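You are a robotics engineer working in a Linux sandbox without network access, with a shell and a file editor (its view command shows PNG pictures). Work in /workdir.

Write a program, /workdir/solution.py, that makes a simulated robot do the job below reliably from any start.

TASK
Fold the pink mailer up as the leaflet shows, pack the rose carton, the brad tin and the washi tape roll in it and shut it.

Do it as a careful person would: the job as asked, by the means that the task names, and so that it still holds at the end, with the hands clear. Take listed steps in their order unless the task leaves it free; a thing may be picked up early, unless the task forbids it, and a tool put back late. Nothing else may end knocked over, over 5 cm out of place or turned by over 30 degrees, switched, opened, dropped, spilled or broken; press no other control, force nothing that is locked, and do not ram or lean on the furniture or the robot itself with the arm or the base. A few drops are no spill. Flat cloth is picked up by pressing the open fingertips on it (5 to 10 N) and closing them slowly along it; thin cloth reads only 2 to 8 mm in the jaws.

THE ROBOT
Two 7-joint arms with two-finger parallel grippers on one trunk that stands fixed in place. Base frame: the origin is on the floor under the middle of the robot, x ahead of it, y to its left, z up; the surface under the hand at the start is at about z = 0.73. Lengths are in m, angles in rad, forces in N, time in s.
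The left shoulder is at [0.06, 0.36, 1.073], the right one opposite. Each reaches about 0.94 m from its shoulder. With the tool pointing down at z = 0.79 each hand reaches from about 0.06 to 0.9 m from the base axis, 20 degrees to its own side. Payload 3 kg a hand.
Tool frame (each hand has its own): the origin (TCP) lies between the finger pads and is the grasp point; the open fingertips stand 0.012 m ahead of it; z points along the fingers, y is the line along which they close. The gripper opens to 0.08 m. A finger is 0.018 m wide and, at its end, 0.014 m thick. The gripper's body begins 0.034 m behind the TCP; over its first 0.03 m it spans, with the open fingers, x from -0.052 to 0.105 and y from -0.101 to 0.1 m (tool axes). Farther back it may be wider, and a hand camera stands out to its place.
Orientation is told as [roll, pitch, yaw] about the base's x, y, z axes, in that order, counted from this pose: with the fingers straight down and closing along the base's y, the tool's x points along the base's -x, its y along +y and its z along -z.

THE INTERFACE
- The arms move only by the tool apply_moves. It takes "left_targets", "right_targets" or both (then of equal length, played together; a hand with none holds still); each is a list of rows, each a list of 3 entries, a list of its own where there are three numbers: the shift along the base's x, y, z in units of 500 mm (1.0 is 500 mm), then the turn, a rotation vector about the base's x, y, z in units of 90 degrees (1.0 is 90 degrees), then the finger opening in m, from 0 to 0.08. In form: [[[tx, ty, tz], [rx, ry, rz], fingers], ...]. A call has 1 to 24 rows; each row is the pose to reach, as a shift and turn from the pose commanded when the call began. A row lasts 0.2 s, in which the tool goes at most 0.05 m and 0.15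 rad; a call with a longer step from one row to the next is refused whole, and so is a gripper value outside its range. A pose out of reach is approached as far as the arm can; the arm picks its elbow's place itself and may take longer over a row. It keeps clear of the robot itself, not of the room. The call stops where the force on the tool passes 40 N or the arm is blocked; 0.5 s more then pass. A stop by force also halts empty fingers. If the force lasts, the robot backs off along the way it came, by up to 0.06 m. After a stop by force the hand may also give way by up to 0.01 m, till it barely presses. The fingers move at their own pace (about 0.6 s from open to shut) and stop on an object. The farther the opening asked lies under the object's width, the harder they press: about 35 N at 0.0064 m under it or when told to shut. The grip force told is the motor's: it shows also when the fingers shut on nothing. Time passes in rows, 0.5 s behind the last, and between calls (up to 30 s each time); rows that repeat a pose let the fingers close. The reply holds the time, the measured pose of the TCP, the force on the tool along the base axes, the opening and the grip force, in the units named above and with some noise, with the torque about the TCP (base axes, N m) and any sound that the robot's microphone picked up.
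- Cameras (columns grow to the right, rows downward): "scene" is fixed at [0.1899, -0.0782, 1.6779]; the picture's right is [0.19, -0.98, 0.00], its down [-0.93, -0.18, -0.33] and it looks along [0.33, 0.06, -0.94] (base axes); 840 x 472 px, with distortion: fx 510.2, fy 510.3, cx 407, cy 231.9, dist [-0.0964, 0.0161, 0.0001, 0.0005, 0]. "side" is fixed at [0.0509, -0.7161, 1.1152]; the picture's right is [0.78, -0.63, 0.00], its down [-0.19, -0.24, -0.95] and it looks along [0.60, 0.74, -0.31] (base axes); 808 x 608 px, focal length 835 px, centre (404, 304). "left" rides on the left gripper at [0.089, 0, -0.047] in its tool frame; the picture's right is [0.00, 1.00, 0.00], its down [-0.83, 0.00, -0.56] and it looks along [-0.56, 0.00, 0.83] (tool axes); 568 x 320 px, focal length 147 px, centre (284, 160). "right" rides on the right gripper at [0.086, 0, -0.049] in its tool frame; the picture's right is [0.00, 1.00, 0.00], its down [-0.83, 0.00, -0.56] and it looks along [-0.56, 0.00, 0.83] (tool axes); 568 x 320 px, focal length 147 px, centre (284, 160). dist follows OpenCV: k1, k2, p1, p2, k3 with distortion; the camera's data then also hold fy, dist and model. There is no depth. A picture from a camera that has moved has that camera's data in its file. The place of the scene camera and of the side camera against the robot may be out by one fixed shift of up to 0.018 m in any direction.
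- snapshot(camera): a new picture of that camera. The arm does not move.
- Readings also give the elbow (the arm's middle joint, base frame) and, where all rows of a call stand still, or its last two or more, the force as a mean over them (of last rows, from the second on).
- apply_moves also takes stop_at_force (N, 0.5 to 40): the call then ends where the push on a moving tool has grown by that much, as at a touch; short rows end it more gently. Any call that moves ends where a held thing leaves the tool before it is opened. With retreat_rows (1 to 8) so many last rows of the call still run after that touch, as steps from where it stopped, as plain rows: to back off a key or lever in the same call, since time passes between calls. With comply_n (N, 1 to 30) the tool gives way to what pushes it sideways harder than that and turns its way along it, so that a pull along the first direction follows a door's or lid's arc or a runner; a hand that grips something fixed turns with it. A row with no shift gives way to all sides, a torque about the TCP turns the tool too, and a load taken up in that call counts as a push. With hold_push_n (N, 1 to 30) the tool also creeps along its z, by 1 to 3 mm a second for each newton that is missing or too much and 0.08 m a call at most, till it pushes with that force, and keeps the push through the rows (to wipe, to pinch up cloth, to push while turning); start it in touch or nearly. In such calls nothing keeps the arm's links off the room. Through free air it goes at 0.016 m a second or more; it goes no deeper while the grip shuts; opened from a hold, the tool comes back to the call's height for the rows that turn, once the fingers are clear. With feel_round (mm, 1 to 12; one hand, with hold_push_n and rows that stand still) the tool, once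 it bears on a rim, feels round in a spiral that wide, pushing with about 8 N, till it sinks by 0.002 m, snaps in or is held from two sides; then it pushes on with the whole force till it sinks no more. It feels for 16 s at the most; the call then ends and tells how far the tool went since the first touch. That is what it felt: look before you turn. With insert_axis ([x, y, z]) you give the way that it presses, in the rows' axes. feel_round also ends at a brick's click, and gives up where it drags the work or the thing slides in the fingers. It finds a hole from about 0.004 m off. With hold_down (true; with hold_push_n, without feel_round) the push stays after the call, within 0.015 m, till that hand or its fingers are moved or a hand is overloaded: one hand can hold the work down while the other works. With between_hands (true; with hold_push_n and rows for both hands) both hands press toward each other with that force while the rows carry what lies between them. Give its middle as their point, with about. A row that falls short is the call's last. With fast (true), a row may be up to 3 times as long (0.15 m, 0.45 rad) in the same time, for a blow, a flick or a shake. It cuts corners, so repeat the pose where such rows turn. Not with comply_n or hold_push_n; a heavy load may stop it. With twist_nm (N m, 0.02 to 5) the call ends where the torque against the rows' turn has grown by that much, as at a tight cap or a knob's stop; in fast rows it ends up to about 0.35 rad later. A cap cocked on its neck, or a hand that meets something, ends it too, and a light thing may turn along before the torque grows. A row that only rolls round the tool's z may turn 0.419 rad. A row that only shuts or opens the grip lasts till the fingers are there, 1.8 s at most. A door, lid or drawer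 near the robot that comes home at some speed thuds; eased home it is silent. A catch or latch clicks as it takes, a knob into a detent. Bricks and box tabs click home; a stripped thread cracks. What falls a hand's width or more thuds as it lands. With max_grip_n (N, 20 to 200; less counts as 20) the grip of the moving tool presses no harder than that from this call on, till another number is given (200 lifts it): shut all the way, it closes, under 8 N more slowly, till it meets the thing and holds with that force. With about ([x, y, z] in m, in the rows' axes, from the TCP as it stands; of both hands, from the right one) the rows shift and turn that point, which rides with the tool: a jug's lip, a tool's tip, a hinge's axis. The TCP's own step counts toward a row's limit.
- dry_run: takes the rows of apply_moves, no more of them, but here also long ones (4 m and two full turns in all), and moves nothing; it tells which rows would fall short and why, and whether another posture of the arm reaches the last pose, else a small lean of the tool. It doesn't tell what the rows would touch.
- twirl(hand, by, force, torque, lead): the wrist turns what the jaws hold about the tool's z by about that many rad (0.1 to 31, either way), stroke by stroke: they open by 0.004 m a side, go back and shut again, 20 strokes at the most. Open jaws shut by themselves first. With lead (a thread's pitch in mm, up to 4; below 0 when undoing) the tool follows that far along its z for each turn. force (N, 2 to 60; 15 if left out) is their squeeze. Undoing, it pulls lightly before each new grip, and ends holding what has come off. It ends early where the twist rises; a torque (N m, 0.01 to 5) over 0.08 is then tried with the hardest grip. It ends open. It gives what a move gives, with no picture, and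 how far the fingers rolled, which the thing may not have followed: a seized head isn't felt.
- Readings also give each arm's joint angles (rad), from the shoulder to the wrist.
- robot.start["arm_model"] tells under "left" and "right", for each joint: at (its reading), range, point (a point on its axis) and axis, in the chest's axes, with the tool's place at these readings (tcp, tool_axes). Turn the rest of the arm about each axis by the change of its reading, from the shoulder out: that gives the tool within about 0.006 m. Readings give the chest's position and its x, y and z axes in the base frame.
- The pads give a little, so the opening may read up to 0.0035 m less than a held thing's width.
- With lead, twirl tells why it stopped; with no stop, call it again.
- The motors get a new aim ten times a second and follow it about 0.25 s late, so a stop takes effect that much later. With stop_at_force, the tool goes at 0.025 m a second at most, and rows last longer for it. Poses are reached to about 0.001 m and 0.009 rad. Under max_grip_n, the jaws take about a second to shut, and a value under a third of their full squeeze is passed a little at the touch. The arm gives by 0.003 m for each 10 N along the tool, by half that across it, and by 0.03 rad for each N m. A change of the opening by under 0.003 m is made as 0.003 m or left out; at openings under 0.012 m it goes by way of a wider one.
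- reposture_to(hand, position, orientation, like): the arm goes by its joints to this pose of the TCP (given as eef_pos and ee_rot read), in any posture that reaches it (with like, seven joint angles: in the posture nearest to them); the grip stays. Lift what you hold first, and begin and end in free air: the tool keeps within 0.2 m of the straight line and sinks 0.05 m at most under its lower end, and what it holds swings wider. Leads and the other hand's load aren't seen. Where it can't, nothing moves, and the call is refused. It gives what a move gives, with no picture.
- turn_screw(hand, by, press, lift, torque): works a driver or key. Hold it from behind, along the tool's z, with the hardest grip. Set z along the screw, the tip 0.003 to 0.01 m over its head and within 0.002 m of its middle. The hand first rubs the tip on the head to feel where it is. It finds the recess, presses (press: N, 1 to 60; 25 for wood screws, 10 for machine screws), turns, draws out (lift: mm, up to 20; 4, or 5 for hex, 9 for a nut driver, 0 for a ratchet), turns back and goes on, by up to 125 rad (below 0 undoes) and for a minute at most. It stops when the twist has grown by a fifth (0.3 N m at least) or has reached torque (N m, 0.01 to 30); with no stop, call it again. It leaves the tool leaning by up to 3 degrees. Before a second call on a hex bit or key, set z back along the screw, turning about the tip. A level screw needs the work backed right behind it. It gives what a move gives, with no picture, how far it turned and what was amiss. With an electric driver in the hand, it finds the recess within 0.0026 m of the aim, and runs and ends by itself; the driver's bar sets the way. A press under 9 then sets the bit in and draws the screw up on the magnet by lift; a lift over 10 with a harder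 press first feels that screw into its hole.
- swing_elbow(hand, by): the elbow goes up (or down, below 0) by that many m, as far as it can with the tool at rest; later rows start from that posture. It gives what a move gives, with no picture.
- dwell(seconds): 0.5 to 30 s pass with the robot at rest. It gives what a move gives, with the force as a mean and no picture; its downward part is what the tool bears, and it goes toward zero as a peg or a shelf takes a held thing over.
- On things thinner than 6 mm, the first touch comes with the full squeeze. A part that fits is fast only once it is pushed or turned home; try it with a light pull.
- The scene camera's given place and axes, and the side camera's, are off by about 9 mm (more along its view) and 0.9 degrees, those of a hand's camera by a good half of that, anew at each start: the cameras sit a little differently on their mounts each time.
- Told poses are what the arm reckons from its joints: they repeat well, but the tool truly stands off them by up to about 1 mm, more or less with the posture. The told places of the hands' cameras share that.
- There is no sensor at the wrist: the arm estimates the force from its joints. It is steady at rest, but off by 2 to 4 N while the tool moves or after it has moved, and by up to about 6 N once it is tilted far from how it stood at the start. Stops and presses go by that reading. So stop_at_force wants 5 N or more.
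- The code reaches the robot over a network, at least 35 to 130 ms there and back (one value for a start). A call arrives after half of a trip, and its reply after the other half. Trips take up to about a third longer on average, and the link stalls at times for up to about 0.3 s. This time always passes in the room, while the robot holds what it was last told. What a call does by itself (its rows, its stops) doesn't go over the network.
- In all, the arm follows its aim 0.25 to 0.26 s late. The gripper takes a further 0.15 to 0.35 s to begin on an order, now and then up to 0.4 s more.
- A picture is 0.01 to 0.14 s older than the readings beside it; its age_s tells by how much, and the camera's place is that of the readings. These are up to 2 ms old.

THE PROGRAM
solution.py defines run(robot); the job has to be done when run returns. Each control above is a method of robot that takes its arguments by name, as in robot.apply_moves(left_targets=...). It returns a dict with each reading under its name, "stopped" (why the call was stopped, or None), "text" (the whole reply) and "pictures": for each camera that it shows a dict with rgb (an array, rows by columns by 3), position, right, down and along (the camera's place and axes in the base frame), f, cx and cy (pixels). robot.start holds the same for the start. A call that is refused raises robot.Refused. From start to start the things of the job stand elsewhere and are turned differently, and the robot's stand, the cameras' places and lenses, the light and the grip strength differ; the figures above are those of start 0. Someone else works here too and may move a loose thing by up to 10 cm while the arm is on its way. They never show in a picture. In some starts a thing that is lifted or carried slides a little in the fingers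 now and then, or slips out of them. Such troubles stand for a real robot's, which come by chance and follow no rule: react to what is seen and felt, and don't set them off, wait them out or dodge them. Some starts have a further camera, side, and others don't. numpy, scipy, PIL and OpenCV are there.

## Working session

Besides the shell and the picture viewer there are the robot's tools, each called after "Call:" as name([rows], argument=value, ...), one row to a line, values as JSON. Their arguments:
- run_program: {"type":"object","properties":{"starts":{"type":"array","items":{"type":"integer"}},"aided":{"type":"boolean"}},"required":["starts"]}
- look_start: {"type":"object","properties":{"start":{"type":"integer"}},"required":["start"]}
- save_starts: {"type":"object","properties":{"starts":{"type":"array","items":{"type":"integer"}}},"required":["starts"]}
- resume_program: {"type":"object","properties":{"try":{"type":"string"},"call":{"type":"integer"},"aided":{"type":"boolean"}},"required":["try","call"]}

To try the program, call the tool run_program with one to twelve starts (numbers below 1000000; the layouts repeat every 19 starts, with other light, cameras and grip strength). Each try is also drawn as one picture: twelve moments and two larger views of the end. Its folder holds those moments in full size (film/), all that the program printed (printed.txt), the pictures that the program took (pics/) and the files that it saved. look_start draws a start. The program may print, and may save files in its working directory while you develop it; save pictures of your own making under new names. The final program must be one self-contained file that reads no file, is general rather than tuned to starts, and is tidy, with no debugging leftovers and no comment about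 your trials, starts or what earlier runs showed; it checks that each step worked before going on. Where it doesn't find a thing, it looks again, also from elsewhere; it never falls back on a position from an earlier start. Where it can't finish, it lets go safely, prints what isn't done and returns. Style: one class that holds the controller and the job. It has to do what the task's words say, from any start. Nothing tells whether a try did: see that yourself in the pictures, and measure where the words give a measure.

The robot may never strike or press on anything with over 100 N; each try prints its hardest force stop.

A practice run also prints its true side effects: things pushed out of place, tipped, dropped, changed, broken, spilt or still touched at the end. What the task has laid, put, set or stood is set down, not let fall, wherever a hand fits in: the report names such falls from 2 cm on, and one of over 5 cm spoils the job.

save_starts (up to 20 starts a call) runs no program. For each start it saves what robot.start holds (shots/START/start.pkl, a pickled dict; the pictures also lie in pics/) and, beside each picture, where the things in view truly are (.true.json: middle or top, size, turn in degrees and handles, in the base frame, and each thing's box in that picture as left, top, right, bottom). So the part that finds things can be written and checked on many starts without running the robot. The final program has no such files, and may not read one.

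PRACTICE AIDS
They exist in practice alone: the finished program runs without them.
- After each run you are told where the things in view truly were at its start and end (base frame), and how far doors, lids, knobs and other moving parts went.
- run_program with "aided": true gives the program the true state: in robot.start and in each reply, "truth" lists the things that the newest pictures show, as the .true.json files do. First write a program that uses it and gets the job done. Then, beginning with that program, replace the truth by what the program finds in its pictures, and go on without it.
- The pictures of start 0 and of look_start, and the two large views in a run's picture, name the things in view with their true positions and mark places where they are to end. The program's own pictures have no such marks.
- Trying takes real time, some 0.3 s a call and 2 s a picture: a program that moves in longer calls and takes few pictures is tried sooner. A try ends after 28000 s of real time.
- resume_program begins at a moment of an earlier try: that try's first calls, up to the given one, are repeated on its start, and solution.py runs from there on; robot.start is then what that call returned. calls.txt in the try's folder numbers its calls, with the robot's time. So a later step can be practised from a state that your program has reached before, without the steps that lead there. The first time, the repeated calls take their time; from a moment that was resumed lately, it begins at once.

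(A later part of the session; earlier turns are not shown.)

```bash
cd /workdir && cat dev/stages.py && cat dev/e20.py
```

```text
I = np.interp
def kf(s, pt, R, off, o): R = s.B @ R; return (s.tcp(pt, R, off), R, o)
def front(s):
    B = s.B; h = 'left'; N = ('front wall',); X = 45
    s.post('left', s.P(X, -170, 140), B @ rz(180) @ R0, 35); s.post('right', s.P(-10, 70, 140), B @ rx(-15) @ rz(-90) @ R0)
    s.hold2('right', (-15, 29, 3), B @ rx(-17) @ rz(-90) @ R0, 0.08, n=18, off=(8, 0, 11.5))
    def at(u, z): return kf(s, (X, -51.5 - u, z), rx(-1) @ rz(180) @ R0, (0, -29, 12), .03)
    def k1(a): return at(50 * cosd(a) + 1.7 * sind(a), 1.5 + 50 * sind(a) - 1.7 * cosd(a))
    s.go(h, *at(70, 120)); s.go(h, *at(60, 20)); s.go(h, *at(60, -.2), step=.004); s.go(h, *k1(0), step=.002)
    stroke(s, h, k1, 0, 52); s.path(left=[at(48, 47), at(70, 50)]); s.ang('rel', [h], *N)
    def at2(u, z, t=0): return kf(s, (X - 10, -51.5 - u, z), rx(t) @ rz(90) @ R0, (-9, 0, 12), .03)
    def k2(a): t = I(a, [25, 60, 90, 140], [0, 15, 22, 22]); return at2(*edge_pt([52.5], [a], t, I(a, [15, 65, 140], [9, 10, 7]), 0), t)
    s.path(left=[at2(75, 50), at2(62, 20)]); s.go(h, *at2(58, 5), step=.005); s.go(h, *k2(15), step=.004)
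    stroke(s, h, k2, 15, 143, 4); s.ang('max', [h], *N); s.show(''); stroke(s, h, k2, 143, 60, 8); s.ang('rel', [h], *N)
    s.go(h, *at2(50, 130)); s.go('right', s.cmd['right'][0] + V(0, 0, .1))
def back(s):
    s.snap('scene'); s.boxpose(); B = s.B; h = 'right'; X = 20; L = [53, 99.6, 46]
    Rh = B @ rx(17) @ rz(90) @ R0
    s.post(h, s.P(X, 270, 130), B @ R0); s.post('left', s.P(25, -60, 150), Rh, 45)
    s.hold2('left', (25, -27, 3), Rh, 0.08, n=18, off=(8, 0, 11.5))
    def at(u, z): return kf(s, (X, 51.5 + u, z), R0, (0, -14, 12), 0.)
    def k1(a): return at(*edge_pt(L, [a, 1.15 * a, .35 * a], 0, 0, 2))
    s.go(h, *at(206, 70)); s.go(h, *at(206, -.2), step=.005); s.go(h, *k1(0), step=.002)
    N = ('back wall', 'lid', 'tuck flap', 'front wall'); a0 = 0
    for a in (12, 22):
        stroke(s, h, k1, a0, a, 1 if a < 13 else 2); a0 = a; s.ang(str(a), ['scene', 'right'], *N)
    s.path(right=[at(190, 140), at(225, 70)], step=.02); s.ang('rel', ['scene'], *N)
    def at2(u, z, t): return kf(s, (X, 51.5 + u, z), rx(-t) @ rz(-90) @ R0, (-9, 0, 12), .02)
    def k2(a):
        l = I(a, [0, 10, 20, 40, 70], [6, 16, 25, 38, 54]); t = I(a, [0, 12], [0, 28])
        return at2(*edge_pt(L, [a, l, .25 * l], t, I(a, [0, 20], [14, 16]), I(a, [0, 10, 25], [2, 1, 0])), t)
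    s.path(right=[at2(215, 70, 0), at2(207, 25, 0)]); s.path(right=[at2(205, 2, 0), at2(196.5, 2, 0)], step=.004); a0 = 0
    for a in (12, 35, 65):
        stroke(s, h, k2, a0, a, 1 if a < 13 else 2); a0 = a; s.ang(str(a), ['scene', 'right'], *N)
    s.path(right=[at2(40, 182, 28), at2(110, 150, 28), at2(170, 110, 28), at2(190, 170, 20)], step=.03); s.ang('rel', ['scene', 'left', 'right'], *N)
    a0, l0 = [s.T['pink mailer ' + n]['now'] for n in N[:2]]
    def pinch(a, l, o, back=0, gam=35):
        Rf, t = frames({'back': a, 'lid': l})['lid']; z = -V(-sind(gam), cosd(gam), 0); x = V(-cosd(gam), -sind(gam), 0)
        return (s.P(*(Rf @ (V(-98, 170, 1.5) - back * z) + t)), B @ Rf @ np.c_[x, np.cross(z, x), z], o)
    p, R, _ = pinch(a0, l0 + 8, .08, 90); s.post(h, p + V(0, 0, .02), R, 45, .08)
    s.path(right=[pinch(a0, l0 + 5, .08, 50), pinch(a0, l0 + 3, .08)], step=.02); s.snap('right')
    s.path(right=[pinch(a0, l0 + 3, o) for o in (.06, .045, .03, .02, .012, 0, 0, 0)]); s.show('pinched'); s.ang('pinch', ['scene'], *N)
    def k3(a): return pinch(a, I(a, [a0, 70, 90, 143], [l0 + 3, 10, -5, -60]), 0.)
    for a in (70, 110, 143):
        stroke(s, h, k3, a0 if a == 70 else a1, a, 4); a1 = a; s.ang(str(a), ['scene', 'right'], *N); s.show('')
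    stroke(s, h, lambda a: pinch(a, I(a, [76, 143], [-20, -60]), 0.), 143, 76, 5)
    s.path(right=[pinch(76, -20, .07)] * 3 + [pinch(76, -20, .07, 90)]); s.ang('rel', ['scene', 'right'], *N)
    s.go('left', s.cmd['left'][0] + V(0, 0, .02), step=.01); s.go('left', s.cmd['left'][0] + V(0, 0, .12))
MX = np.diag([-1., 1, 1]); MY = np.diag([1., -1, 1])
def W(s, g, k):
    p, R, o = k
    if g < 0: p = MX @ p; R = MX @ R @ MY
    return (s.P(*p), s.B @ R, o / 1000)
def holder(w, o, up=0, X=-55, lean=28, h=43):
    Rf, t = frames({'front': w})['front']; R = rx(90 - w) @ ry(-lean) @ R0
    return Rf @ V(X, -51.5 - h, 1.5) + t - up * R[:, 2], R, o
def sup(R, o, n, f):
    nl = n @ R; return V(9 * np.clip(nl[0] * 4, -1, 1), (f * o / 2 + f * 7) + 7 * np.clip(nl[1] * 4, -1, 1) if f else (o / 2 + 14) * np.clip(nl[1] * 4, -1, 1), 12)
def kback(e, w, off=0, up=0):
    r = I(e, [0, 60, 135], [36, 33, 30]); h = I(e, [0, 60, 135], [26, 26, 30])
    Rf, t = frames({'back': w, 'bearR': e})['bearR']; c = Rf @ V(80 + r, 51.5 + h, -off) + t
    psi = I(e, [0, 15, 75, 135], [0, 0, 75, 85]); tilt = I(e, [0, 30, 75, 100, 135], [30, 28, 12, 10, 10]); o = I(e, [0, 15, 45, 90, 120], [60, 60, 36, 24, 24])
    R = ry(I(e, [45, 110], [0, 15])) @ rz(-psi) @ ry(tilt) @ rz(180) @ R0
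    return c - R @ sup(R, o, Rf @ V(0, 0, 1), -1) + V(0, 0, up), R, o
def kfront(e, w, off=0, up=0):
    Rf, t = frames({'front': w, 'fearR': e})['fearR']; c = Rf @ V(80 + 33, -51.5 - 26, -off) + t
    R = ry(I(e, [0, 90, 135], [15, 15, 18])) @ rz(-80) @ rz(180) @ R0
    return c - R @ sup(R, 0, Rf @ V(0, 0, 1), 0) + V(0, 0, up), R, 0
def grab(s, g, w=71, **kw):
    h = 'left' if g > 0 else 'right'; p, R, o = W(s, g, holder(w, 40, 70, **kw)); s.post(h, p + V(0, 0, .02), R, 55, o)
    s.path(**{h: [W(s, g, holder(w, 40, 40, **kw)), W(s, g, holder(w, 40, **kw))]}, step=.025)
    s.path(**{h: [W(s, g, holder(w, o, **kw)) for o in (25, 12, 0, 0, 0)]}); s.path(**{h: [W(s, g, holder(a, 0, **kw)) for a in np.linspace(w, 88, 5)]}); s.show('grab', [h])
def ungrab(s, g, w=73, **kw):
    h = 'left' if g > 0 else 'right'
    s.path(**{h: [W(s, g, holder(a, 0, **kw)) for a in np.linspace(88, w, 5)] + [W(s, g, holder(w, 30, **kw))] * 3 + [W(s, g, (holder(w, 30, **kw)[0] + V(0, 0, 45), holder(w, 30, **kw)[1], 30)), W(s, g, (V(-150, -50, 190), R0, 30))]}, step=.03)
def carry(s, g, c, yaw):
    h = 'left' if g > 0 else 'right'; y0 = np.degrees(np.arctan2(s.B[1, 0], s.B[0, 0])); y0 += 360 * round((yaw - y0) / 360); c0 = s.c; keys = []
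    for t in np.linspace(0, 1, 20)[1:]: s.B = rz(y0 + (yaw - y0) * t); s.c = c0 + (V(*c, .73) - c0) * t; keys.append(W(s, g, holder(88, 0)))
    s.path(**{h: keys}); s.show('carried', [h])
def ears(s, g):
    h = 'right' if g > 0 else 'left'; n = 'right' if g > 0 else 'left'; N = ('back wall', 'front wall', n + ' back ear', n + ' front ear'); cams = ['scene', 'left', 'right']
    def kb(e, **kw): return W(s, g, kback(e, I(e, [0, 20, 60, 90, 135], [72, 80, 80, 72, 64]), **kw))
    p, R, o = kb(0, off=14); out = s.B @ V(g * .05, 0, .07); s.post(h, p + out + V(0, 0, .03), R, 40, o)
    s.path(**{h: [(p + out * [1, 1, .3], R, o), (p, R, o), kb(0)]}, step=.015); a0 = 0
    for e in (45, 90, 143): stroke(s, h, kb, a0, e, 5); a0 = e; s.ang(str(e), cams, *N)
    stroke(s, h, kb, 143, 75, 8); s.go(h, *kb(75, off=6, up=70)); s.ang('rel', cams, *N)
    def kq(e, **kw): return W(s, g, kfront(e, 88, **kw))
    s.path(**{h: [kq(0, off=8, up=70), kq(0, off=8)]}, step=.025)
    stroke(s, h, kq, 0, 143, 5); s.ang('max', cams, *N); s.show(''); stroke(s, h, kq, 143, 60, 8); s.go(h, *kq(60, up=110)); s.ang('rel', cams, *N)
SL = [53, 6.8, 51]
def roll(k, phi):
    Q = ry(-phi); p = V(-83.2, 0, 0); return (p + Q @ (k[0] - p), Q @ k[1], k[2])
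def sidekey(Ei, rho, o, Y=-20, lead=False):
    R = ry(rho) @ rz(-90) @ rz(180) @ R0
    return V(Ei[0], Y, Ei[1]) - R @ V(0, o / 2 + 14 * lead, 12), R, o
def onpanel(a, b, d):
    p, t = chain([53, 6.8, d], [a, b, b]); return p + 1.5 * V(sind(t), -cosd(t)) + V(83.2, 0)
def onp(t, b, d):
    p, a = chain([53, 6.8, d], [90, t, b]); return p + 1.5 * V(sind(a), -cosd(a)) + V(83.2, 0)
def shape(A):
    th = 270 - A
    t = min(I(A, [180, 228], [66, 98]), np.degrees(np.arccos(np.clip((2.9 + 54 * cosd(th) + 1.5 * sind(th) - 54.5) / 6.8, -1, 1))))
    return t, A - 90 - t
def tools(s, g):
    h, m = ('right', 'left')[::g]; n = 'right ' if g > 0 else 'left '
    N = (n + 'outer wall', n + 'wall top', n + 'inner wall', 'back wall', 'front wall', n + 'back ear', n + 'front ear')
    def go(*k, **kw):
        rep = s.path(**{h: [W(s, g, x) for x in k]}, **kw)
        if 'click' in rep['text']: s.tail(rep)
        if rep['stopped']: s.sync(m); rep = s.path(**{h: [W(s, g, k[-1])]}, step=.004)
        return rep
    def log(t, cams=('scene', 'left', 'right')):
        for c in cams: s.snap(c)
        b = s.T['pink mailer']; print(t, [s.T.get('pink mailer ' + x, {}).get('now') for x in N], b['centre'], b['yaw'], np.round(s.force(h)), np.round(s.force(m)), s.last[h + '_opening'], s.last[h + '_eef_pos'][2])
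    return h, m, go, log
def raise_side(s, g, w=75):
    h, m, go, log = tools(s, g); H = holder(w, 0)
    def pad(E, rho=42):
        R = ry(rho) @ rz(90) @ R0; return V(E[0], -20, E[1]) - R @ V(0, -40, 12), R, 80
    def ka(a): return pad(edge_pt(SL, [a, I(a, [7, 35], [8, 22]), 0], 42, I(a, [20, 50], [10, 16]), 0) + V(83.2, 0))
    p, R, o = W(s, g, pad((215, 110))); s.post(h, p, R, 35, o)
    s.path(**{m: [W(s, g, roll(H, 7))]}, astep=.03); go(pad((212, 40)), step=.03); go(pad((208, 18)), pad((185, 18)), step=.008); log('under', [h])
    s.path(**{m: [W(s, g, H), W(s, g, (H[0] - V(0, 0, 4), H[1], 0))]}, step=.003, astep=.03); log('down', [h]); a0 = 7
    for a in (28, 60, 91): go(*[ka(x) for x in np.linspace(a0, a, 8)[1:]]); a0 = a; log('A%d' % a, ['scene', h])
    go(*[ka(x) for x in (80, 65, 50, 40)]); k = ka(40); go((k[0] + V(50, 0, 0), k[1], 80), (k[0] + V(105, 0, 10), k[1], 20)); log('rel')
    s.path(**{m: [W(s, g, H)]})
def roll_in(s, g, first, w, skip=False):
    h, m, go, log = tools(s, g); H = holder(w, 0); D = 39
    def k1(a, off=0):
        b = I(a, [25, 45, 80, 90], [10, 14, 50, 82]); rho = I(a, [25, 60], [22, 36]); o = I(a, [25, 60], [20, 52])
        return sidekey(edge_pt(SL, [a, .75 * b, .25 * b], rho, 10, 0) + V(83.2 + off, 0), rho, o, -15, True)
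    def k2(A, pre=0):
        Ei = onp(*shape(A), D); rho = I(A, [180, 215, 248], [36, 18, 0]); return sidekey(Ei, rho, max((84.7 - Ei[0]) / cosd(rho) - pre, 0), -15)
    if not skip: approach(s, g, first, w, k1, k2)
    close_in(s, g, first, w, k2)
def approach(s, g, first, w, k1, k2):
    h, m, go, log = tools(s, g); H = holder(w, 0)
    p, R, o = W(s, g, k1(30, 20)); s.post(h, p + V(0, 0, .06), R, 35, o); s.path(**{m: [W(s, g, (H[0] - V(0, 0, 4), H[1], 0))]}, step=.003); go(k1(30, 20), k1(30)); a0 = 30
    for a in (60, 90): go(*[k1(x) for x in np.linspace(a0, a, 8)[1:]]); a0 = a; log('B%d' % a, ['scene', h])
    go(k2(176), k2(178), k2(180), k2(180), step=.01); log('180')
    if first:
        k = holder(w, 30); s.path(**{m: [W(s, g, H)] + [W(s, g, k)] * 3 + [W(s, g, (k[0] + V(0, -15, 55), k[1], 30)), W(s, g, (V(-130, -60, 190), R0, 30))]}, step=.03)
def close_in(s, g, first, w, k2):
    h, m, go, log = tools(s, g); H = holder(w, 0)
    if first:
        log('free'); s.c[:2] = s.T['pink mailer']['centre'][:2]; presshold(s, g, 73); s.cmd[m][2] = s.last[m + '_opening']; s.press(m, 14, 6, hold_down=True); log('pressed')
        s.c[:2] = s.T['pink mailer']['centre'][:2]
    A0 = 180
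    for A in (248, 270): go(*[k2(x) for x in np.linspace(A0, A, int(A - A0) // (4 if A < 250 else 2) + 2)[1:]]); A0 = A; log('A%d' % A)
    k = k2(270, 0); go(k, k); f0 = s.force(h)
    for d in (8, 12, 14, 16):
        rep = go((k[0] - V(0, 0, d), k[1], k[2]), step=.002); log('down%d' % d, ['scene'])
        if (s.force(h) - f0)[2] > 20: break
    go((k[0] - V(0, 0, 7), k[1], k[2]), step=.003); go(*[(k[0] - V(0, 0, 6), k[1], o) for o in (15, 22, 30)], (k[0] + V(0, 0, 60), k[1], 30), (k[0] + V(60, 0, 150), k[1], 30), step=.02); log('up')
    if first: s.sync(m); s.go(m, s.cmd[m][0] + V(0, 0, .012), step=.004); s.go(m, s.cmd[m][0] + s.B @ V(-g * .02, -.02, .12)); log('alone')
    else: s.path(**{m: [W(s, g, H)]})
def grab2(s, g, w0, w):
    h = 'left' if g > 0 else 'right'; s.snap('scene'); s.boxpose(); p, R, o = W(s, g, holder(w0, 40, 70)); s.post(h, p + V(0, 0, .02), R, 55, o)
    s.path(**{h: [W(s, g, holder(w0, 40, 40)), W(s, g, holder(w0, 40))]}, step=.025)
    s.path(**{h: [W(s, g, holder(w0, o)) for o in (25, 12, 0, 0, 0)] + [W(s, g, holder(w, 0))]}); s.snap('scene'); s.boxpose()
def ungrab2(s, g, w):
    h = 'left' if g > 0 else 'right'; k = holder(w, 30)
    s.path(**{h: [W(s, g, k)] * 3 + [W(s, g, (k[0] + V(0, -15, 55), k[1], 30)), W(s, g, (V(-130, -60, 190), R0, 30)), W(s, g, (V(-240, -60, 210), R0, 30))]}, step=.03)
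def presshold(s, g, wf=71, wb=66):
    h = 'left' if g > 0 else 'right'; R = ry(-20) @ R0
    def c1(w): return 51.5 + 51 * cosd(w) - 22 * sind(w), 1.5 + 51 * sind(w) + 22 * cosd(w)
    def k(t, dz, X=-85):
        (yf, zf), (yb, zb) = c1(wf + (90 - wf) * t), c1(wb + (90 - wb) * t)
        return W(s, g, (V(X, (yb - yf) / 2, (zf + zb) / 2 + dz) - R @ V(0, 0, 12), R, min(80, 80 + yf + yb - c1(wf)[0] - c1(wb)[0])))
    p, Q, o = k(0, 80); s.post(h, p, Q, 45, o); s.go(h, *k(0, 10), step=.03); s.go(h, *k(0, 2), step=.004); f0 = s.force(h)
    for d in range(0, 10):
        s.go(h, *k(0, -d)); f = s.force(h) - f0
        if f[2] > 10: break
    s.ang('press %d %s' % (d, np.round(f, 1)), ['scene', h], 'back wall', 'front wall')
    s.path(**{h: [k(t, -d, I(t, [0, .45], [-85, -76.5])) for t in np.linspace(0, 1.08, 13)[1:]]}); s.ang('closed', ['scene', h], 'back wall', 'front wall', 'left back ear', 'left front ear', 'left outer wall'); s.show('', [h])
def Wh(s, h, k): return (s.P(*k[0]), s.B @ k[1], k[2] / 1000)
def pack(s):
    h = 'left'
    for name, w, X, Y, off, tilt in (('rose carton', 40, -23, 21, -8, 8), ('brad tin', 44, 22, 24, 0, 8), ('washi tape roll', 44, -1, -20, 0, 0)):
        s.snap('scene'); s.boxpose(); t = s.T[name]; print(t); c = V(*t['centre']); Rl = rx(tilt) @ rz(90) @ R0; yb = np.degrees(np.arctan2(s.B[1, 0], s.B[0, 0]))
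        yaw = yb + ((t['yaw'] + 90 - yb + 90) % 180 - 90) if 'carton' in name else yb
        Q = rz(yaw); R = Q @ Rl; tipz = .736 + .0115; p = V(c[0], c[1], tipz) + Q @ V(0, off, 0) / 1000 - R[:, 2] * .012
        s.post(h, p + V(0, 0, .09), R, 25, .065); s.go(h, p + V(0, 0, .03)); s.go(h, p, step=.01); s.path(left=[(p, R, 0)] * 2, max_grip_n=20); print('grip', s.last['left_opening'], s.last['left_grasp_force'])
        s.go(h, p + V(0, 0, .1), step=.03)
        def k(z, o=0): return Wh(s, h, (V(X, Y + off, z) - Rl[:, 2] * 12, Rl, o))
        s.path(left=[k(110), k(30)], step=.03); s.go(h, *k(15.2), step=.004); s.show('set', [h]); s.path(left=[k(15.2, w + 4)] * 3 + [k(100, w + 4)], step=.02)
        if 'carton' in name:
            def q(x, z): return Wh(s, h, (V(x, Y - 4, z) - Rl[:, 2] * 12, Rl, 0))
            s.path(left=[q(22, 60), q(22, 15)], step=.02); s.go(h, *q(-11, 15), step=.005); s.path(left=[q(0, 15), q(0, 100)], step=.03)
        s.snap(h); print(name, np.round((V(*s.T[name]['centre']) - s.c) @ s.B * 1000), s.T[name]['yaw'], s.T['pink mailer']['centre'])
    s.path(left=[s.cmd[h]], max_grip_n=200)
def fold_tuck(s, g, l0):
    h, m, go, log = tools(s, g); N = ('lid', 'tuck flap')
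    def k(l, e, lean, o, d=28, up=0):
        """rear pad's tip edge on the tuck's outer face"""
        Rf, t = frames({'back': 89, 'lid': l, 'tuck': e})['tuck']; c = Rf @ V(25, 204 + d, 0) + t; R = rx(lean) @ rz(180) @ R0
        return c - R @ V(0, -max(o, 3) / 2, 12) + V(0, 0, up), R, o
    l1 = -18
    def pre(up): p, R, o = k(l0, 0, -10, 3, up=up); return p, R, 50
    p, R, o = W(s, g, pre(60)); s.post(h, p, R, 35, o); go(pre(0), step=.02); s.snap(h)
    a, b = pre(0), k(l1, 0, l1, 0); go(*[(a[0] + (b[0] - a[0]) * t, rx(-10 + (l1 + 10) * t) @ rz(180) @ R0, o) for t, o in ((.2, 35), (.5, 22), (.8, 12), (1, 0), (1, 0), (1, 0))]); s.ang('pinched', ['scene', h], *N)
    def k1(e): l = I(e, [0, 58], [l1, l0]); return k(l, e, l + e, 0)
    go(*[k1(e) for e in np.linspace(0, 58, 10)[1:]]); s.ang('58', ['scene', h], *N); s.show('')
    def k2(e): return k(l0, e, I(e, [58, 100, 135], [l0 + 58, l0 + 45, l0 + 40]), I(e, [58, 62, 80], [0, 10, 14]))
    a0 = 58
    for e in (90, 132): go(*[k2(x) for x in np.linspace(a0, e, 9)[1:]]); a0 = e; s.ang(str(e), ['scene', h], *N)
    go(*[k2(x) for x in (115, 100, 85, 70)]); p, R, o = k2(70); go((p + V(0, 8, 70), R, o)); s.ang('rel', ['scene', h], *N)
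def fold_wing(s, g, l0, l1=None):
    h, m, go, log = tools(s, g); N = ('lid', 'tuck flap', 'left lid wing', 'right lid wing')
    def k(l, e, o, back=0, gam=48):
        Rf, t = frames({'back': 89, 'lid': l, 'wingR': e})['wingR']; z = -V(sind(gam), cosd(gam), 0); x = V(cosd(gam), -sind(gam), 0)
        return Rf @ (V(101, 168, 1.5) - back * z) + t, Rf @ np.c_[x, np.cross(z, x), z], o
    p, R, o = W(s, g, k(l0, 0, 50, 70)); s.post(h, p, R, 45, o); go(k(l0, 0, 50), step=.02); s.snap(h)
    go(*[k(l0, 0, o) for o in (35, 22, 12, 0, 0, 0)]); s.ang('pinched', ['scene', h], *N)
    go(*[k(l0, e, 0) for e in np.linspace(0, 95, 14)[1:]]); s.ang('max', ['scene', h], *N); s.show('')
    go(*[k(l0, e, 0) for e in np.linspace(95, 52, 6)[1:]], k(l0, 52, 20), k(l0, 52, 30), k(l0, 52, 30), k(l0, 52, 30, 70)); s.ang('rel', ['scene', h], *N)
def run(robot):
    s = resumed(robot)
    R = s.B @ rz(90) @ R0; s.hold2('left', (-80, -10, 56), R, 0, n=22); s.go('left', s.P(-80, -10, 180)); s.ang('seat', ['scene', 'left'], 'left wall top', 'lid')
    pack(s)
    s.go('left', s.P(-200, -60, 220)); grab2(s, 1, 89, 89); l0 = s.T['pink mailer lid']['now']
    fold_tuck(s, 1, l0); fold_wing(s, 1, s.T['pink mailer lid']['now'])
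```

```bash
cd /workdir && cat dev/geo.py && cat dev/model.py | head -60 && cat dev/rect.py && cat shots/13/pics/000_scene.true.json | head -c 3000
```

```text
def mir(P, sx=1, sy=1): return [(x * sx, y * sy) for x, y in P]
EAR = [(80, 53.5), (125, 54), (125, 87.5), (102, 102.5), (80, 102.5)]
WING = [(72, 108), (85, 112), (97, 120), (107, 132), (114, 150), (114, 182), (72, 198)]
PAN = {'base': (None, None, None, [(-83.2, -51.5), (83.2, -51.5), (83.2, 51.5), (-83.2, 51.5)]),
       'front': ('base', (0, -51.5), (0, -1), [(-80, -51.5), (-80, -104), (80, -104), (80, -51.5)]),
       'back': ('base', (0, 51.5), (0, 1), [(-80, 51.5), (-80, 104.4), (80, 104.4), (80, 51.5)]),
       'lid': ('back', (0, 104.4), (0, 1), [(-72, 104.4), (-72, 204), (72, 204), (72, 104.4)]),
       'tuck': ('lid', (0, 204), (0, 1), [(-69, 204), (-69, 232), (-63, 245), (-50, 250), (50, 250), (63, 245), (69, 232), (69, 204)])}
for n, g in (('L', -1), ('R', 1)):
    PAN['fear' + n] = ('front', (80 * g, 0), (g, 0), mir(EAR, g, -1)); PAN['bear' + n] = ('back', (80 * g, 0), (g, 0), mir(EAR, g))
    PAN['wing' + n] = ('lid', (72 * g, 0), (g, 0), mir(WING, g))
    PAN['outer' + n] = ('base', (83.2 * g, 0), (g, 0), mir([(83.2, -50), (136.2, -50), (136.2, 50), (83.2, 50)], g))
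    PAN['top' + n] = ('outer' + n, (136.2 * g, 0), (g, 0), mir([(136.2, -49), (143, -48), (143, 48), (136.2, 49)], g))
    PAN['inner' + n] = ('top' + n, (143 * g, 0), (g, 0), mir([(143, -47.5), (194, -45.5), (194, -8), (197, -8), (197, 8), (194, 8), (194, 45.5), (143, 47.5)], g))
def frames(A):
    F = {}
    for n, (par, o, d, _) in PAN.items():
        if par is None: F[n] = (np.eye(3), np.zeros(3)); continue
        Q = rod(np.cross(V(*d, 0), V(0, 0, 1)), np.radians(A.get(n, 0))); p = V(*o, 1.5); R, t = F[par]; F[n] = (R @ Q, t + R @ (p - Q @ p))
    return F
import numpy as np, cv2, sys
sys.path.insert(0, '/workdir/dev')
from kin import rod, rx, ry, rz, R0
def V(*a): return np.array(a, float)
def mir(P, sx=1, sy=1): return [(x * sx, y * sy) for x, y in P]
EAR = [(80, 53.5), (125, 54), (125, 87.5), (102, 102.5), (80, 102.5)]
WING = [(72, 108), (85, 112), (97, 120), (107, 132), (114, 150), (114, 182), (72, 198)]
PAN = {'base': (None, None, None, [(-83.2, -51.5), (83.2, -51.5), (83.2, 51.5), (-83.2, 51.5)]),
       'front': ('base', (0, -51.5), (0, -1), [(-80, -51.5), (-80, -104), (80, -104), (80, -51.5)]),
       'back': ('base', (0, 51.5), (0, 1), [(-80, 51.5), (-80, 104.4), (80, 104.4), (80, 51.5)]),
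       'lid': ('back', (0, 104.4), (0, 1), [(-72, 104.4), (-72, 204), (72, 204), (72, 104.4)]),
       'tuck': ('lid', (0, 204), (0, 1), [(-69, 204), (-69, 232), (-63, 245), (-50, 250), (50, 250), (63, 245), (69, 232), (69, 204)])}
for n, g in (('L', -1), ('R', 1)):
    PAN['fear' + n] = ('front', (80 * g, 0), (g, 0), mir(EAR, g, -1)); PAN['bear' + n] = ('back', (80 * g, 0), (g, 0), mir(EAR, g))
    PAN['wing' + n] = ('lid', (72 * g, 0), (g, 0), mir(WING, g))
    PAN['outer' + n] = ('base', (83.2 * g, 0), (g, 0), mir([(83.2, -50), (136.2, -50), (136.2, 50), (83.2, 50)], g))
    PAN['top' + n] = ('outer' + n, (136.2 * g, 0), (g, 0), mir([(136.2, -49), (143, -48), (143, 48), (136.2, 49)], g))
    PAN['inner' + n] = ('top' + n, (143 * g, 0), (g, 0), mir([(143, -47.5), (194, -45.5), (194, -8), (197, -8), (197, 8), (194, 8), (194, 45.5), (143, 47.5)], g))
def frames(A):
    F = {}
    for n, (par, o, d, _) in PAN.items():
        if par is None: F[n] = (np.eye(3), np.zeros(3)); continue
        Q = rod(np.cross(V(*d, 0), V(0, 0, 1)), np.radians(A.get(n, 0))); p = V(*o, 1.5); R, t = F[par]; F[n] = (R @ Q, t + R @ (p - Q @ p))
    return F
def samples(poly, d=3.):
    P = np.array(poly, float); out = []
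    for a, b in zip(P, np.roll(P, -1, 0)): n = int(np.linalg.norm(b - a) / 1.5) + 1; out += [a + (b - a) * k / n for k in range(n)]
    c = P.astype(np.float32)
    out += [(x, y) for x in np.arange(P[:, 0].min(), P[:, 0].max(), d) for y in np.arange(P[:, 1].min(), P[:, 1].max(), d) if cv2.pointPolygonTest(c, (float(x), float(y)), False) > 0]
    return np.c_[np.array(out), np.full(len(out), 1.5)]
SAM = {n: samples(p[3]) for n, p in PAN.items()}
def cloud(A): return {n: SAM[n] @ R.T + t for n, (R, t) in frames(A).items()}
def parts(o):
    """boxes in the tool frame, mm"""
    P = {'body': ((-20, -101, -54), (20, 101, -34)), 'body2': ((-32, -103, -100), (32, 103, -50)), 'block': ((-56, -20, -108), (-30, 20, -56)),
         'cam': ((78, -18, -75), (112, 18, -39)), 'brk': ((30, -12, -90), (85, 12, -56)), 'wrist': ((-45, -45, -260), (45, 45, -100))}
    for n, g in (('+', 1), ('-', -1)):
        for k, (t, z0, z1, w) in enumerate(((14, -6, 12, 9), (20, -16, -6, 9.5), (26, -34, -16, 10.5))):
            y = sorted((g * o / 2, g * (o / 2 + t))); P['f' + n + str(k)] = ((-w, y[0], z0), (w, y[1], z1))
    return {n: (V(*a), V(*b)) for n, (a, b) in P.items()}
def sdf(P, a, b): q = np.abs(P - (a + b) / 2) - (b - a) / 2; return np.linalg.norm(np.maximum(q, 0), axis=1) + np.minimum(q.max(1), 0)
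def corners(a, b, n=2): g = [np.linspace(a[i], b[i], n) for i in range(3)]; return np.stack(np.meshgrid(*g), -1).reshape(-1, 3)
def gaps(p, R, o, A, others=()):
    out = {}; C = cloud(A) if isinstance(A, dict) and 'base' not in A else A; H = parts(o)
    for n, P in C.items():
        Q = (P - p) @ R
        for m, (a, b) in H.items(): k = (m[:2] if m[0] == 'f' else m, n); out[k] = min(out.get(k, 1e9), sdf(Q, a, b).min() - 1.5)
    for m, (a, b) in H.items():
        k = (m[:2] if m[0] == 'f' else m, 'table'); out[k] = min(out.get(k, 1e9), (corners(a, b) @ R.T + p)[:, 2].min())
    for p2, R2, o2 in others:
        Q = (np.vstack([corners(a, b, 8) for a, b in parts(o2).values()]) @ R2.T + p2 - p) @ R
        for m, (a, b) in H.items(): k = (m[:2] if m[0] == 'f' else m, 'hand'); out[k] = min(out.get(k, 1e9), sdf(Q, a, b).min())
    return out
def report(g, lim=8): return ' '.join('%s/%s %.0f' % (*k, v) for k, v in sorted(g.items(), key=lambda kv: kv[1]) if v < lim)
def draw(items, fn, sc=1.3):
    """items: list of (A, [(p,R,o)...]); three views each"""
    rows = []
    for A, hands in items:
        row = []
        for ax in ((0, 1), (0, 2), (1, 2)):
import cv2, numpy as np, json, sys
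def load(f):
    c=json.load(open(f[:-4]+'.json')); c['rgb']=cv2.imread(f); return c
def project(c,P):
    d=np.asarray(P)-np.array(c['position']); z=d@np.array(c['along']); x=d@np.array(c['right'])/z; y=d@np.array(c['down'])/z
    if 'dist' in c:
        k1,k2,p1,p2,k3=c['dist']; r=x*x+y*y; g=1+k1*r+k2*r*r+k3*r**3
        x,y=x*g+2*p1*x*y+p2*(r+2*x*x), y*g+p1*(r+2*y*y)+2*p2*x*y
    return np.stack([c['cx']+c['f']*x,c['cy']+c.get('fy',c['f'])*y],-1)
def rect(c,cen,yaw,x0,x1,y0,y1,s,z=.733):
    X,Y=np.meshgrid(np.arange(x0,x1,1/s),np.arange(y1,y0,-1/s)); a=np.radians(yaw)
    P=np.stack([cen[0]+(X*np.cos(a)-Y*np.sin(a))/1000,cen[1]+(X*np.sin(a)+Y*np.cos(a))/1000,np.full_like(X,z)],-1)
    uv=(project(c,P)-.5).astype(np.float32)
    return cv2.remap(c['rgb'],uv[...,0],uv[...,1],cv2.INTER_CUBIC)
{"time_s": 0.0, "things": [{"name": "pink mailer", "centre": [0.475, -0.059, 0.731], "size": [0.166, 0.103, 0.003], "yaw": -173.0, "tilt": 0, "foot_top_z": [0.73, 0.733], "box": [307, 230, 402, 325]}, {"name": "rose carton", "centre": [0.489, 0.405, 0.746], "size": [0.054, 0.04, 0.021], "yaw": -5.0, "tilt": 0, "foot_top_z": [0.736, 0.757], "box": [517, 121, 549, 154]}, {"name": "pink mailer inside", "top": [0.476, -0.063, 0.733], "size": [0.122, 0.076], "yaw": -173.0}, {"name": "brad tin", "centre": [0.471, 0.317, 0.746], "size": [0.044, 0.044, 0.02], "yaw": -11.0, "tilt": 0, "foot_top_z": [0.736, 0.756], "box": [483, 146, 507, 168]}, {"name": "washi tape roll", "centre": [0.454, 0.229, 0.746], "size": [0.044, 0.044, 0.02], "yaw": -11.0, "tilt": 0, "foot_top_z": [0.736, 0.756], "box": [445, 165, 468, 189]}, {"name": "small project board", "centre": [0.471, 0.317, 0.733], "size": [0.14, 0.28, 0.006], "yaw": -11.0, "tilt": 0, "foot_top_z": [0.73, 0.736], "box": [419, 100, 569, 220]},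 {"name": "pink mailer right outer wall", "centre": [0.366, -0.072, 0.731], "moves": "turns", "axis": [-0.12, 0.99, 0.0], "pivot": [0.392, -0.069, 0.731], "now": -0.0, "shut_open": [90.0, 0.0], "box": [288, 214, 342, 267]}, {"name": "pink mailer right front ear", "centre": [0.365, 0.005, 0.731], "handles": [[0.348, -0.001, 0.731]], "moves": "turns", "axis": [-0.12, 0.99, 0.0], "pivot": [0.387, 0.01, 0.731], "now": -0.0, "shut_open": [90.0, 0.0], "box": [330, 204, 361, 230]}, {"name": "pink mailer right wall top", "centre": [0.336, -0.076, 0.731], "moves": "turns", "axis": [-0.12, 0.99, 0.0], "pivot": [0.34, -0.075, 0.731], "now": -0.0, "shut_open": [90.0, 0.0]}, {"name": "pink mailer front wall", "centre": [0.466, 0.018, 0.731], "moves": "turns", "axis": [0.99, 0.12, 0.0], "pivot": [0.469, -0.008, 0.731], "now": 0.0, "shut_open": [90.0, 0.0], "box": [344, 213, 420, 286]}, {"name": "pink mailer right back ear", "centre": [0.383, -0.147, 0.731], "handles": [[0.365, -0.146, 0.731]], "moves": "turns", "axis": [-0.12, 0.99, 0.0], "pivot": [0.405, -0.147, 0.731], "now": 0.0, "shut_open": [90.0, 0.0], "box": [280, 255, 307, 286]}, {"name": "pink mailer right inner wall", "centre": [0.307, -0.079, 0.731], "handles": [[0.289, -0.081, 0.731]], "moves": "turns", "axis": [-0.12, 0.99, 0.0], "pivot": [0.333, -0.076, 0.731], "now": -0.0, "shut_open": [90.0, 0.0]}, {"name": "pink mailer back wall", "centre": [0.484, -0.137, 0.731], "moves": "turns", "axis": [-0.99, -0.12, 0.0], "pivot": [0.481, -0.11, 0.731], "now": -0.0, "shut_open": [90.0, 0.0], "box": [290, 268, 365, 344]}, {"name": "pink mailer left outer wall", "centre": [0.584, -0.046, 0.731], "moves": "turns", "axis": [0.12, -0.99, 0.0], "pivot": [0.558, -0.049, 0.731], "now": -0.0, "shut_open": [90.0, 0.0], "box": [367, 287, 423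, 344]}, {"name": "pink mailer left front ear", "centre": [0.568, 0.029, 0.731], "handles": [[0.585, 0.027, 0.731]], "moves": "turns", "axis": [0.12, -0.99, 0.0], "pivot": [0.545, 0.028, 0.731], "now": 
```

Call:
resume_program(try="033_start13", call=357, aided=true)

```text
start 13: the program crashed; ended at 516 s after 74 calls; force stops 0; side effects: swap box front is still touched; swap box flap is still touched; picture: runs/034_start13/film.png
truly, at the start (base frame, m): pink mailer middle [0.475, -0.059, 0.731], turned -173.0 degrees; rose carton middle [0.489, 0.405, 0.746], turned -5.0 degrees; pink mailer inside top [0.476, -0.063, 0.733], turned -173.0 degrees; brad tin middle [0.471, 0.317, 0.746], turned -11.0 degrees; washi tape roll middle [0.454, 0.229, 0.746], turned -11.0 degrees; small project board middle [0.471, 0.317, 0.733], turned -11.0 degrees; pink mailer right outer wall middle [0.366, -0.072, 0.731], turned to -0.0 degrees (shut 90.0, open 0.0); pink mailer right front ear middle [0.365, 0.005, 0.731], turned to -0.0 degrees (shut 90.0, open 0.0); pink mailer right wall top middle [0.336, -0.076, 0.731], turned to -0.0 degrees (shut 90.0, open 0.0); pink mailer front wall middle [0.466, 0.018, 0.731], turned to 0.0 degrees (shut 90.0, open 0.0); pink mailer right back ear middle [0.383, -0.147, 0.731], turned to 0.0 degrees (shut 90.0, open 0.0); pink mailer right inner wall middle [0.307, -0.079, 0.731], turned to -0.0 degrees (shut 90.0, open 0.0); pink mailer back wall middle [0.484, -0.137, 0.731], turned to -0.0 degrees (shut 90.0, open 0.0); pink mailer left outer wall middle [0.584, -0.046, 0.731], turned to -0.0 degrees (shut 90.0, open 0.0); pink mailer left front ear middle [0.568, 0.029, 0.731], turned to -0.0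 degrees (shut 90.0, open 0.0); pink mailer right lid wing middle [0.403, -0.224, 0.731], turned to 0.0 degrees (shut 90.0, open 0.0)
truly, at the end (base frame, m): pink mailer middle [0.491, -0.062, 0.731], turned -90.0 degrees; rose carton middle [0.511, -0.017, 0.743], turned 1.0 degrees; pink mailer inside top [0.495, -0.062, 0.733], turned -90.0 degrees; brad tin middle [0.514, -0.083, 0.743], turned -11.0 degrees; washi tape roll middle [0.471, -0.062, 0.743], turned -6.0 degrees; pink mailer tuck flap middle [0.572, -0.062, 0.9], turned to 30.6 degrees (shut 90.0, open 0.0); pink mailer left front ear middle [0.462, 0.018, 0.757], turned to 89.4 degrees (shut 90.0, open 0.0); pink mailer front wall middle [0.439, -0.062, 0.758], turned to 89.7 degrees (shut 90.0, open 0.0); pink mailer left inner wall middle [0.491, 0.015, 0.759], turned to 86.7 degrees (shut 90.0, open 0.0); pink mailer left wall top middle [0.491, 0.018, 0.784], turned to 92.5 degrees (shut 90.0, open 0.0); pink mailer left outer wall middle [0.491, 0.022, 0.758], turned to 89.5 degrees (shut 90.0, open 0.0); pink mailer lid middle [0.559, -0.062, 0.831], turned to -22.3 degrees (shut 90.0, open 0.0); pink mailer right lid wing middle [0.559, -0.153, 0.832], turned to -0.0 degrees (shut 90.0, open 0.0); pink mailer back wall middle [0.542, -0.062, 0.758], turned to 91.5 degrees (shut 90.0, open 0.0); pink mailer left lid wing middle [0.56, 0.029, 0.832], turned to -1.4 degrees (shut 90.0, open 0.0); pink mailer right front ear middle [0.461, -0.142, 0.757], turned to 89.4 degrees (shut 90.0, open 0.0)
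truly, parts that move: pink mailer right outer wall turns from 90 (shut) to 0 (open) degrees: -0 at the start, -0 to 93.1 on the way, 89.5 at the end; pink mailer right front ear turns from 90 (shut) to 0 (open) degrees: -0 at the start, -0 to 107 on the way, 89.4 at the end; pink mailer right wall top turns from 90 (shut) to 0 (open) degrees: -0 at the start, -0 to 90.6 on the way, 89.6 at the end; pink mailer front wall turns from 90 (shut) to 0 (open) degrees: 0 at the start, 0 to 89.8 on the way, 89.7 at the end; pink mailer right back ear turns from 90 (shut) to 0 (open) degrees: 0 at the start, 0 to 106.6 on the way, 89.4 at the end; pink mailer right inner wall turns from 90 (shut) to 0 (open) degrees: -0 at the start, -0 to 109.6 on the way, 89.6 at the end; pink mailer back wall turns from 90 (shut) to 0 (open) degrees: -0 at the start, -0 to 91.5 on the way, 91.5 at the end; pink mailer left outer wall turns from 90 (shut) to 0 (open) degrees: -0 at the start, -0 to 90.5 on the way, 89.5 at the end
 -0.061, 0.731]
{'name': 'brad tin', 'centre': [0.471, 0.317, 0.746], 'size': [0.044, 0.044, 0.02], 'yaw': -11.0, 'tilt': 0, 'foot_top_z': [0.736, 0.756]}
post left [-1.41  0.45  1.32  2.67 -1.15  0.46  0.93] [-1.39  0.41  1.3   2.68 -1.1   0.42  0.89] err 0.0006  t=458
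grip 0.043 18.5
set t=470.7 l p=[ 0.5143 -0.0831  0.7567] err=[-0.  -0.1 -0.4] aerr=0.3 F=[-0.7 -0.3 -1.1] o=0.0430
brad tin [22. 24. 13.] -11.0 [0.493, -0.062, 0.731]
{'name': 'washi tape roll', 'centre': [0.45, 0.229, 0.746], 'size': [0.044, 0.044, 0.02], 'yaw': -6.0, 'tilt': 0, 'foot_top_z': [0.736, 0.756]}
post left [-1.14  0.45  1.32  2.63 -0.88  0.58  0.94] [-1.13  0.41  1.31  2.63 -0.83  0.55  0.92] err 0.0006  t=476
grip 0.0432 18.0
set t=488.1 l p=[ 0.473  -0.0615  0.7575] err=[ 0.  -0.5  0.3] aerr=0.3 F=[0.  1.9 0.2] o=0.0432
washi tape roll [ -0. -20.  13.] -6.0 [0.493, -0.062, 0.731]
post left [-0.8   1.03  1.22  2.42 -1.37  0.46 -0.14] [-0.78  0.99  1.2   2.43 -1.33  0.43 -0.15] err 0.0005  t=496
post right [-0.43  0.7   1.06  1.74 -0.54  1.24 -0.78] [-0.43  0.7   1.05  1.74 -0.54  1.23 -0.78] err 0.0004  t=504
pinched t=509 {'lid': -19.6, 'tuck flap': 1.5} [0.492, -0.062, 0.732] -90.0 0
58 t=512 {'lid': -30.8, 'tuck flap': 56.4} [0.492, -0.062, 0.732] -90.0 0
 t=511.5 l p=[ 0.4406 -0.0077  0.7739] err=[-0.1 -0.7 -0.6] aerr=0.4 F=[ 2.2  0.6 -1.6] o=0.0029
 t=511.5 r p=[ 0.5813 -0.087   0.9049] err=[-0.1 -0.   1.1] aerr=0.7 F=[-0.6  2.8  3.2] o=0.0029
90 t=514 {'lid': -17.9, 'tuck flap': 27.8} [0.491, -0.062, 0.732] -90.0 0
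   SHORT
       []
    t=516.4 r p=[ 0.5678 -0.0868  0.8893] err=[ 6.1  0.2 13.6] aerr=1.4 F=[10.7 -1.3 30.7] o=0.0156
[[-0.454, 0.532, 0.956, 2.173, -0.855, 0.661, -0.48]]
Traceback (most recent call last):
  File "solution.py", line 423, in run
    fold_tuck(s, 1, l0); fold_wing(s, 1, s.T['pink mailer lid']['now'])
    ~~~~~~~~~^^^^^^^^^^
  File "solution.py", line 407, in fold_tuck
    for e in (90, 132): go(*[k2(x) for x in np.linspace(a0, e, 9)[1:]]); a0 = e; s.ang(str(e), ['scene', h], *N)
                        ~~^^^^^^^^^^^^^^^^^^^^^^^^^^^^^^^^^^^^^^^^^^^^^
  File "solution.py", line 309, in go
    rep = s.path(**{h: [W(s, g, x) for x in k]}, **kw)
  File "solution.py", line 123, in path
    raise SystemError('short')
SystemError: short
```

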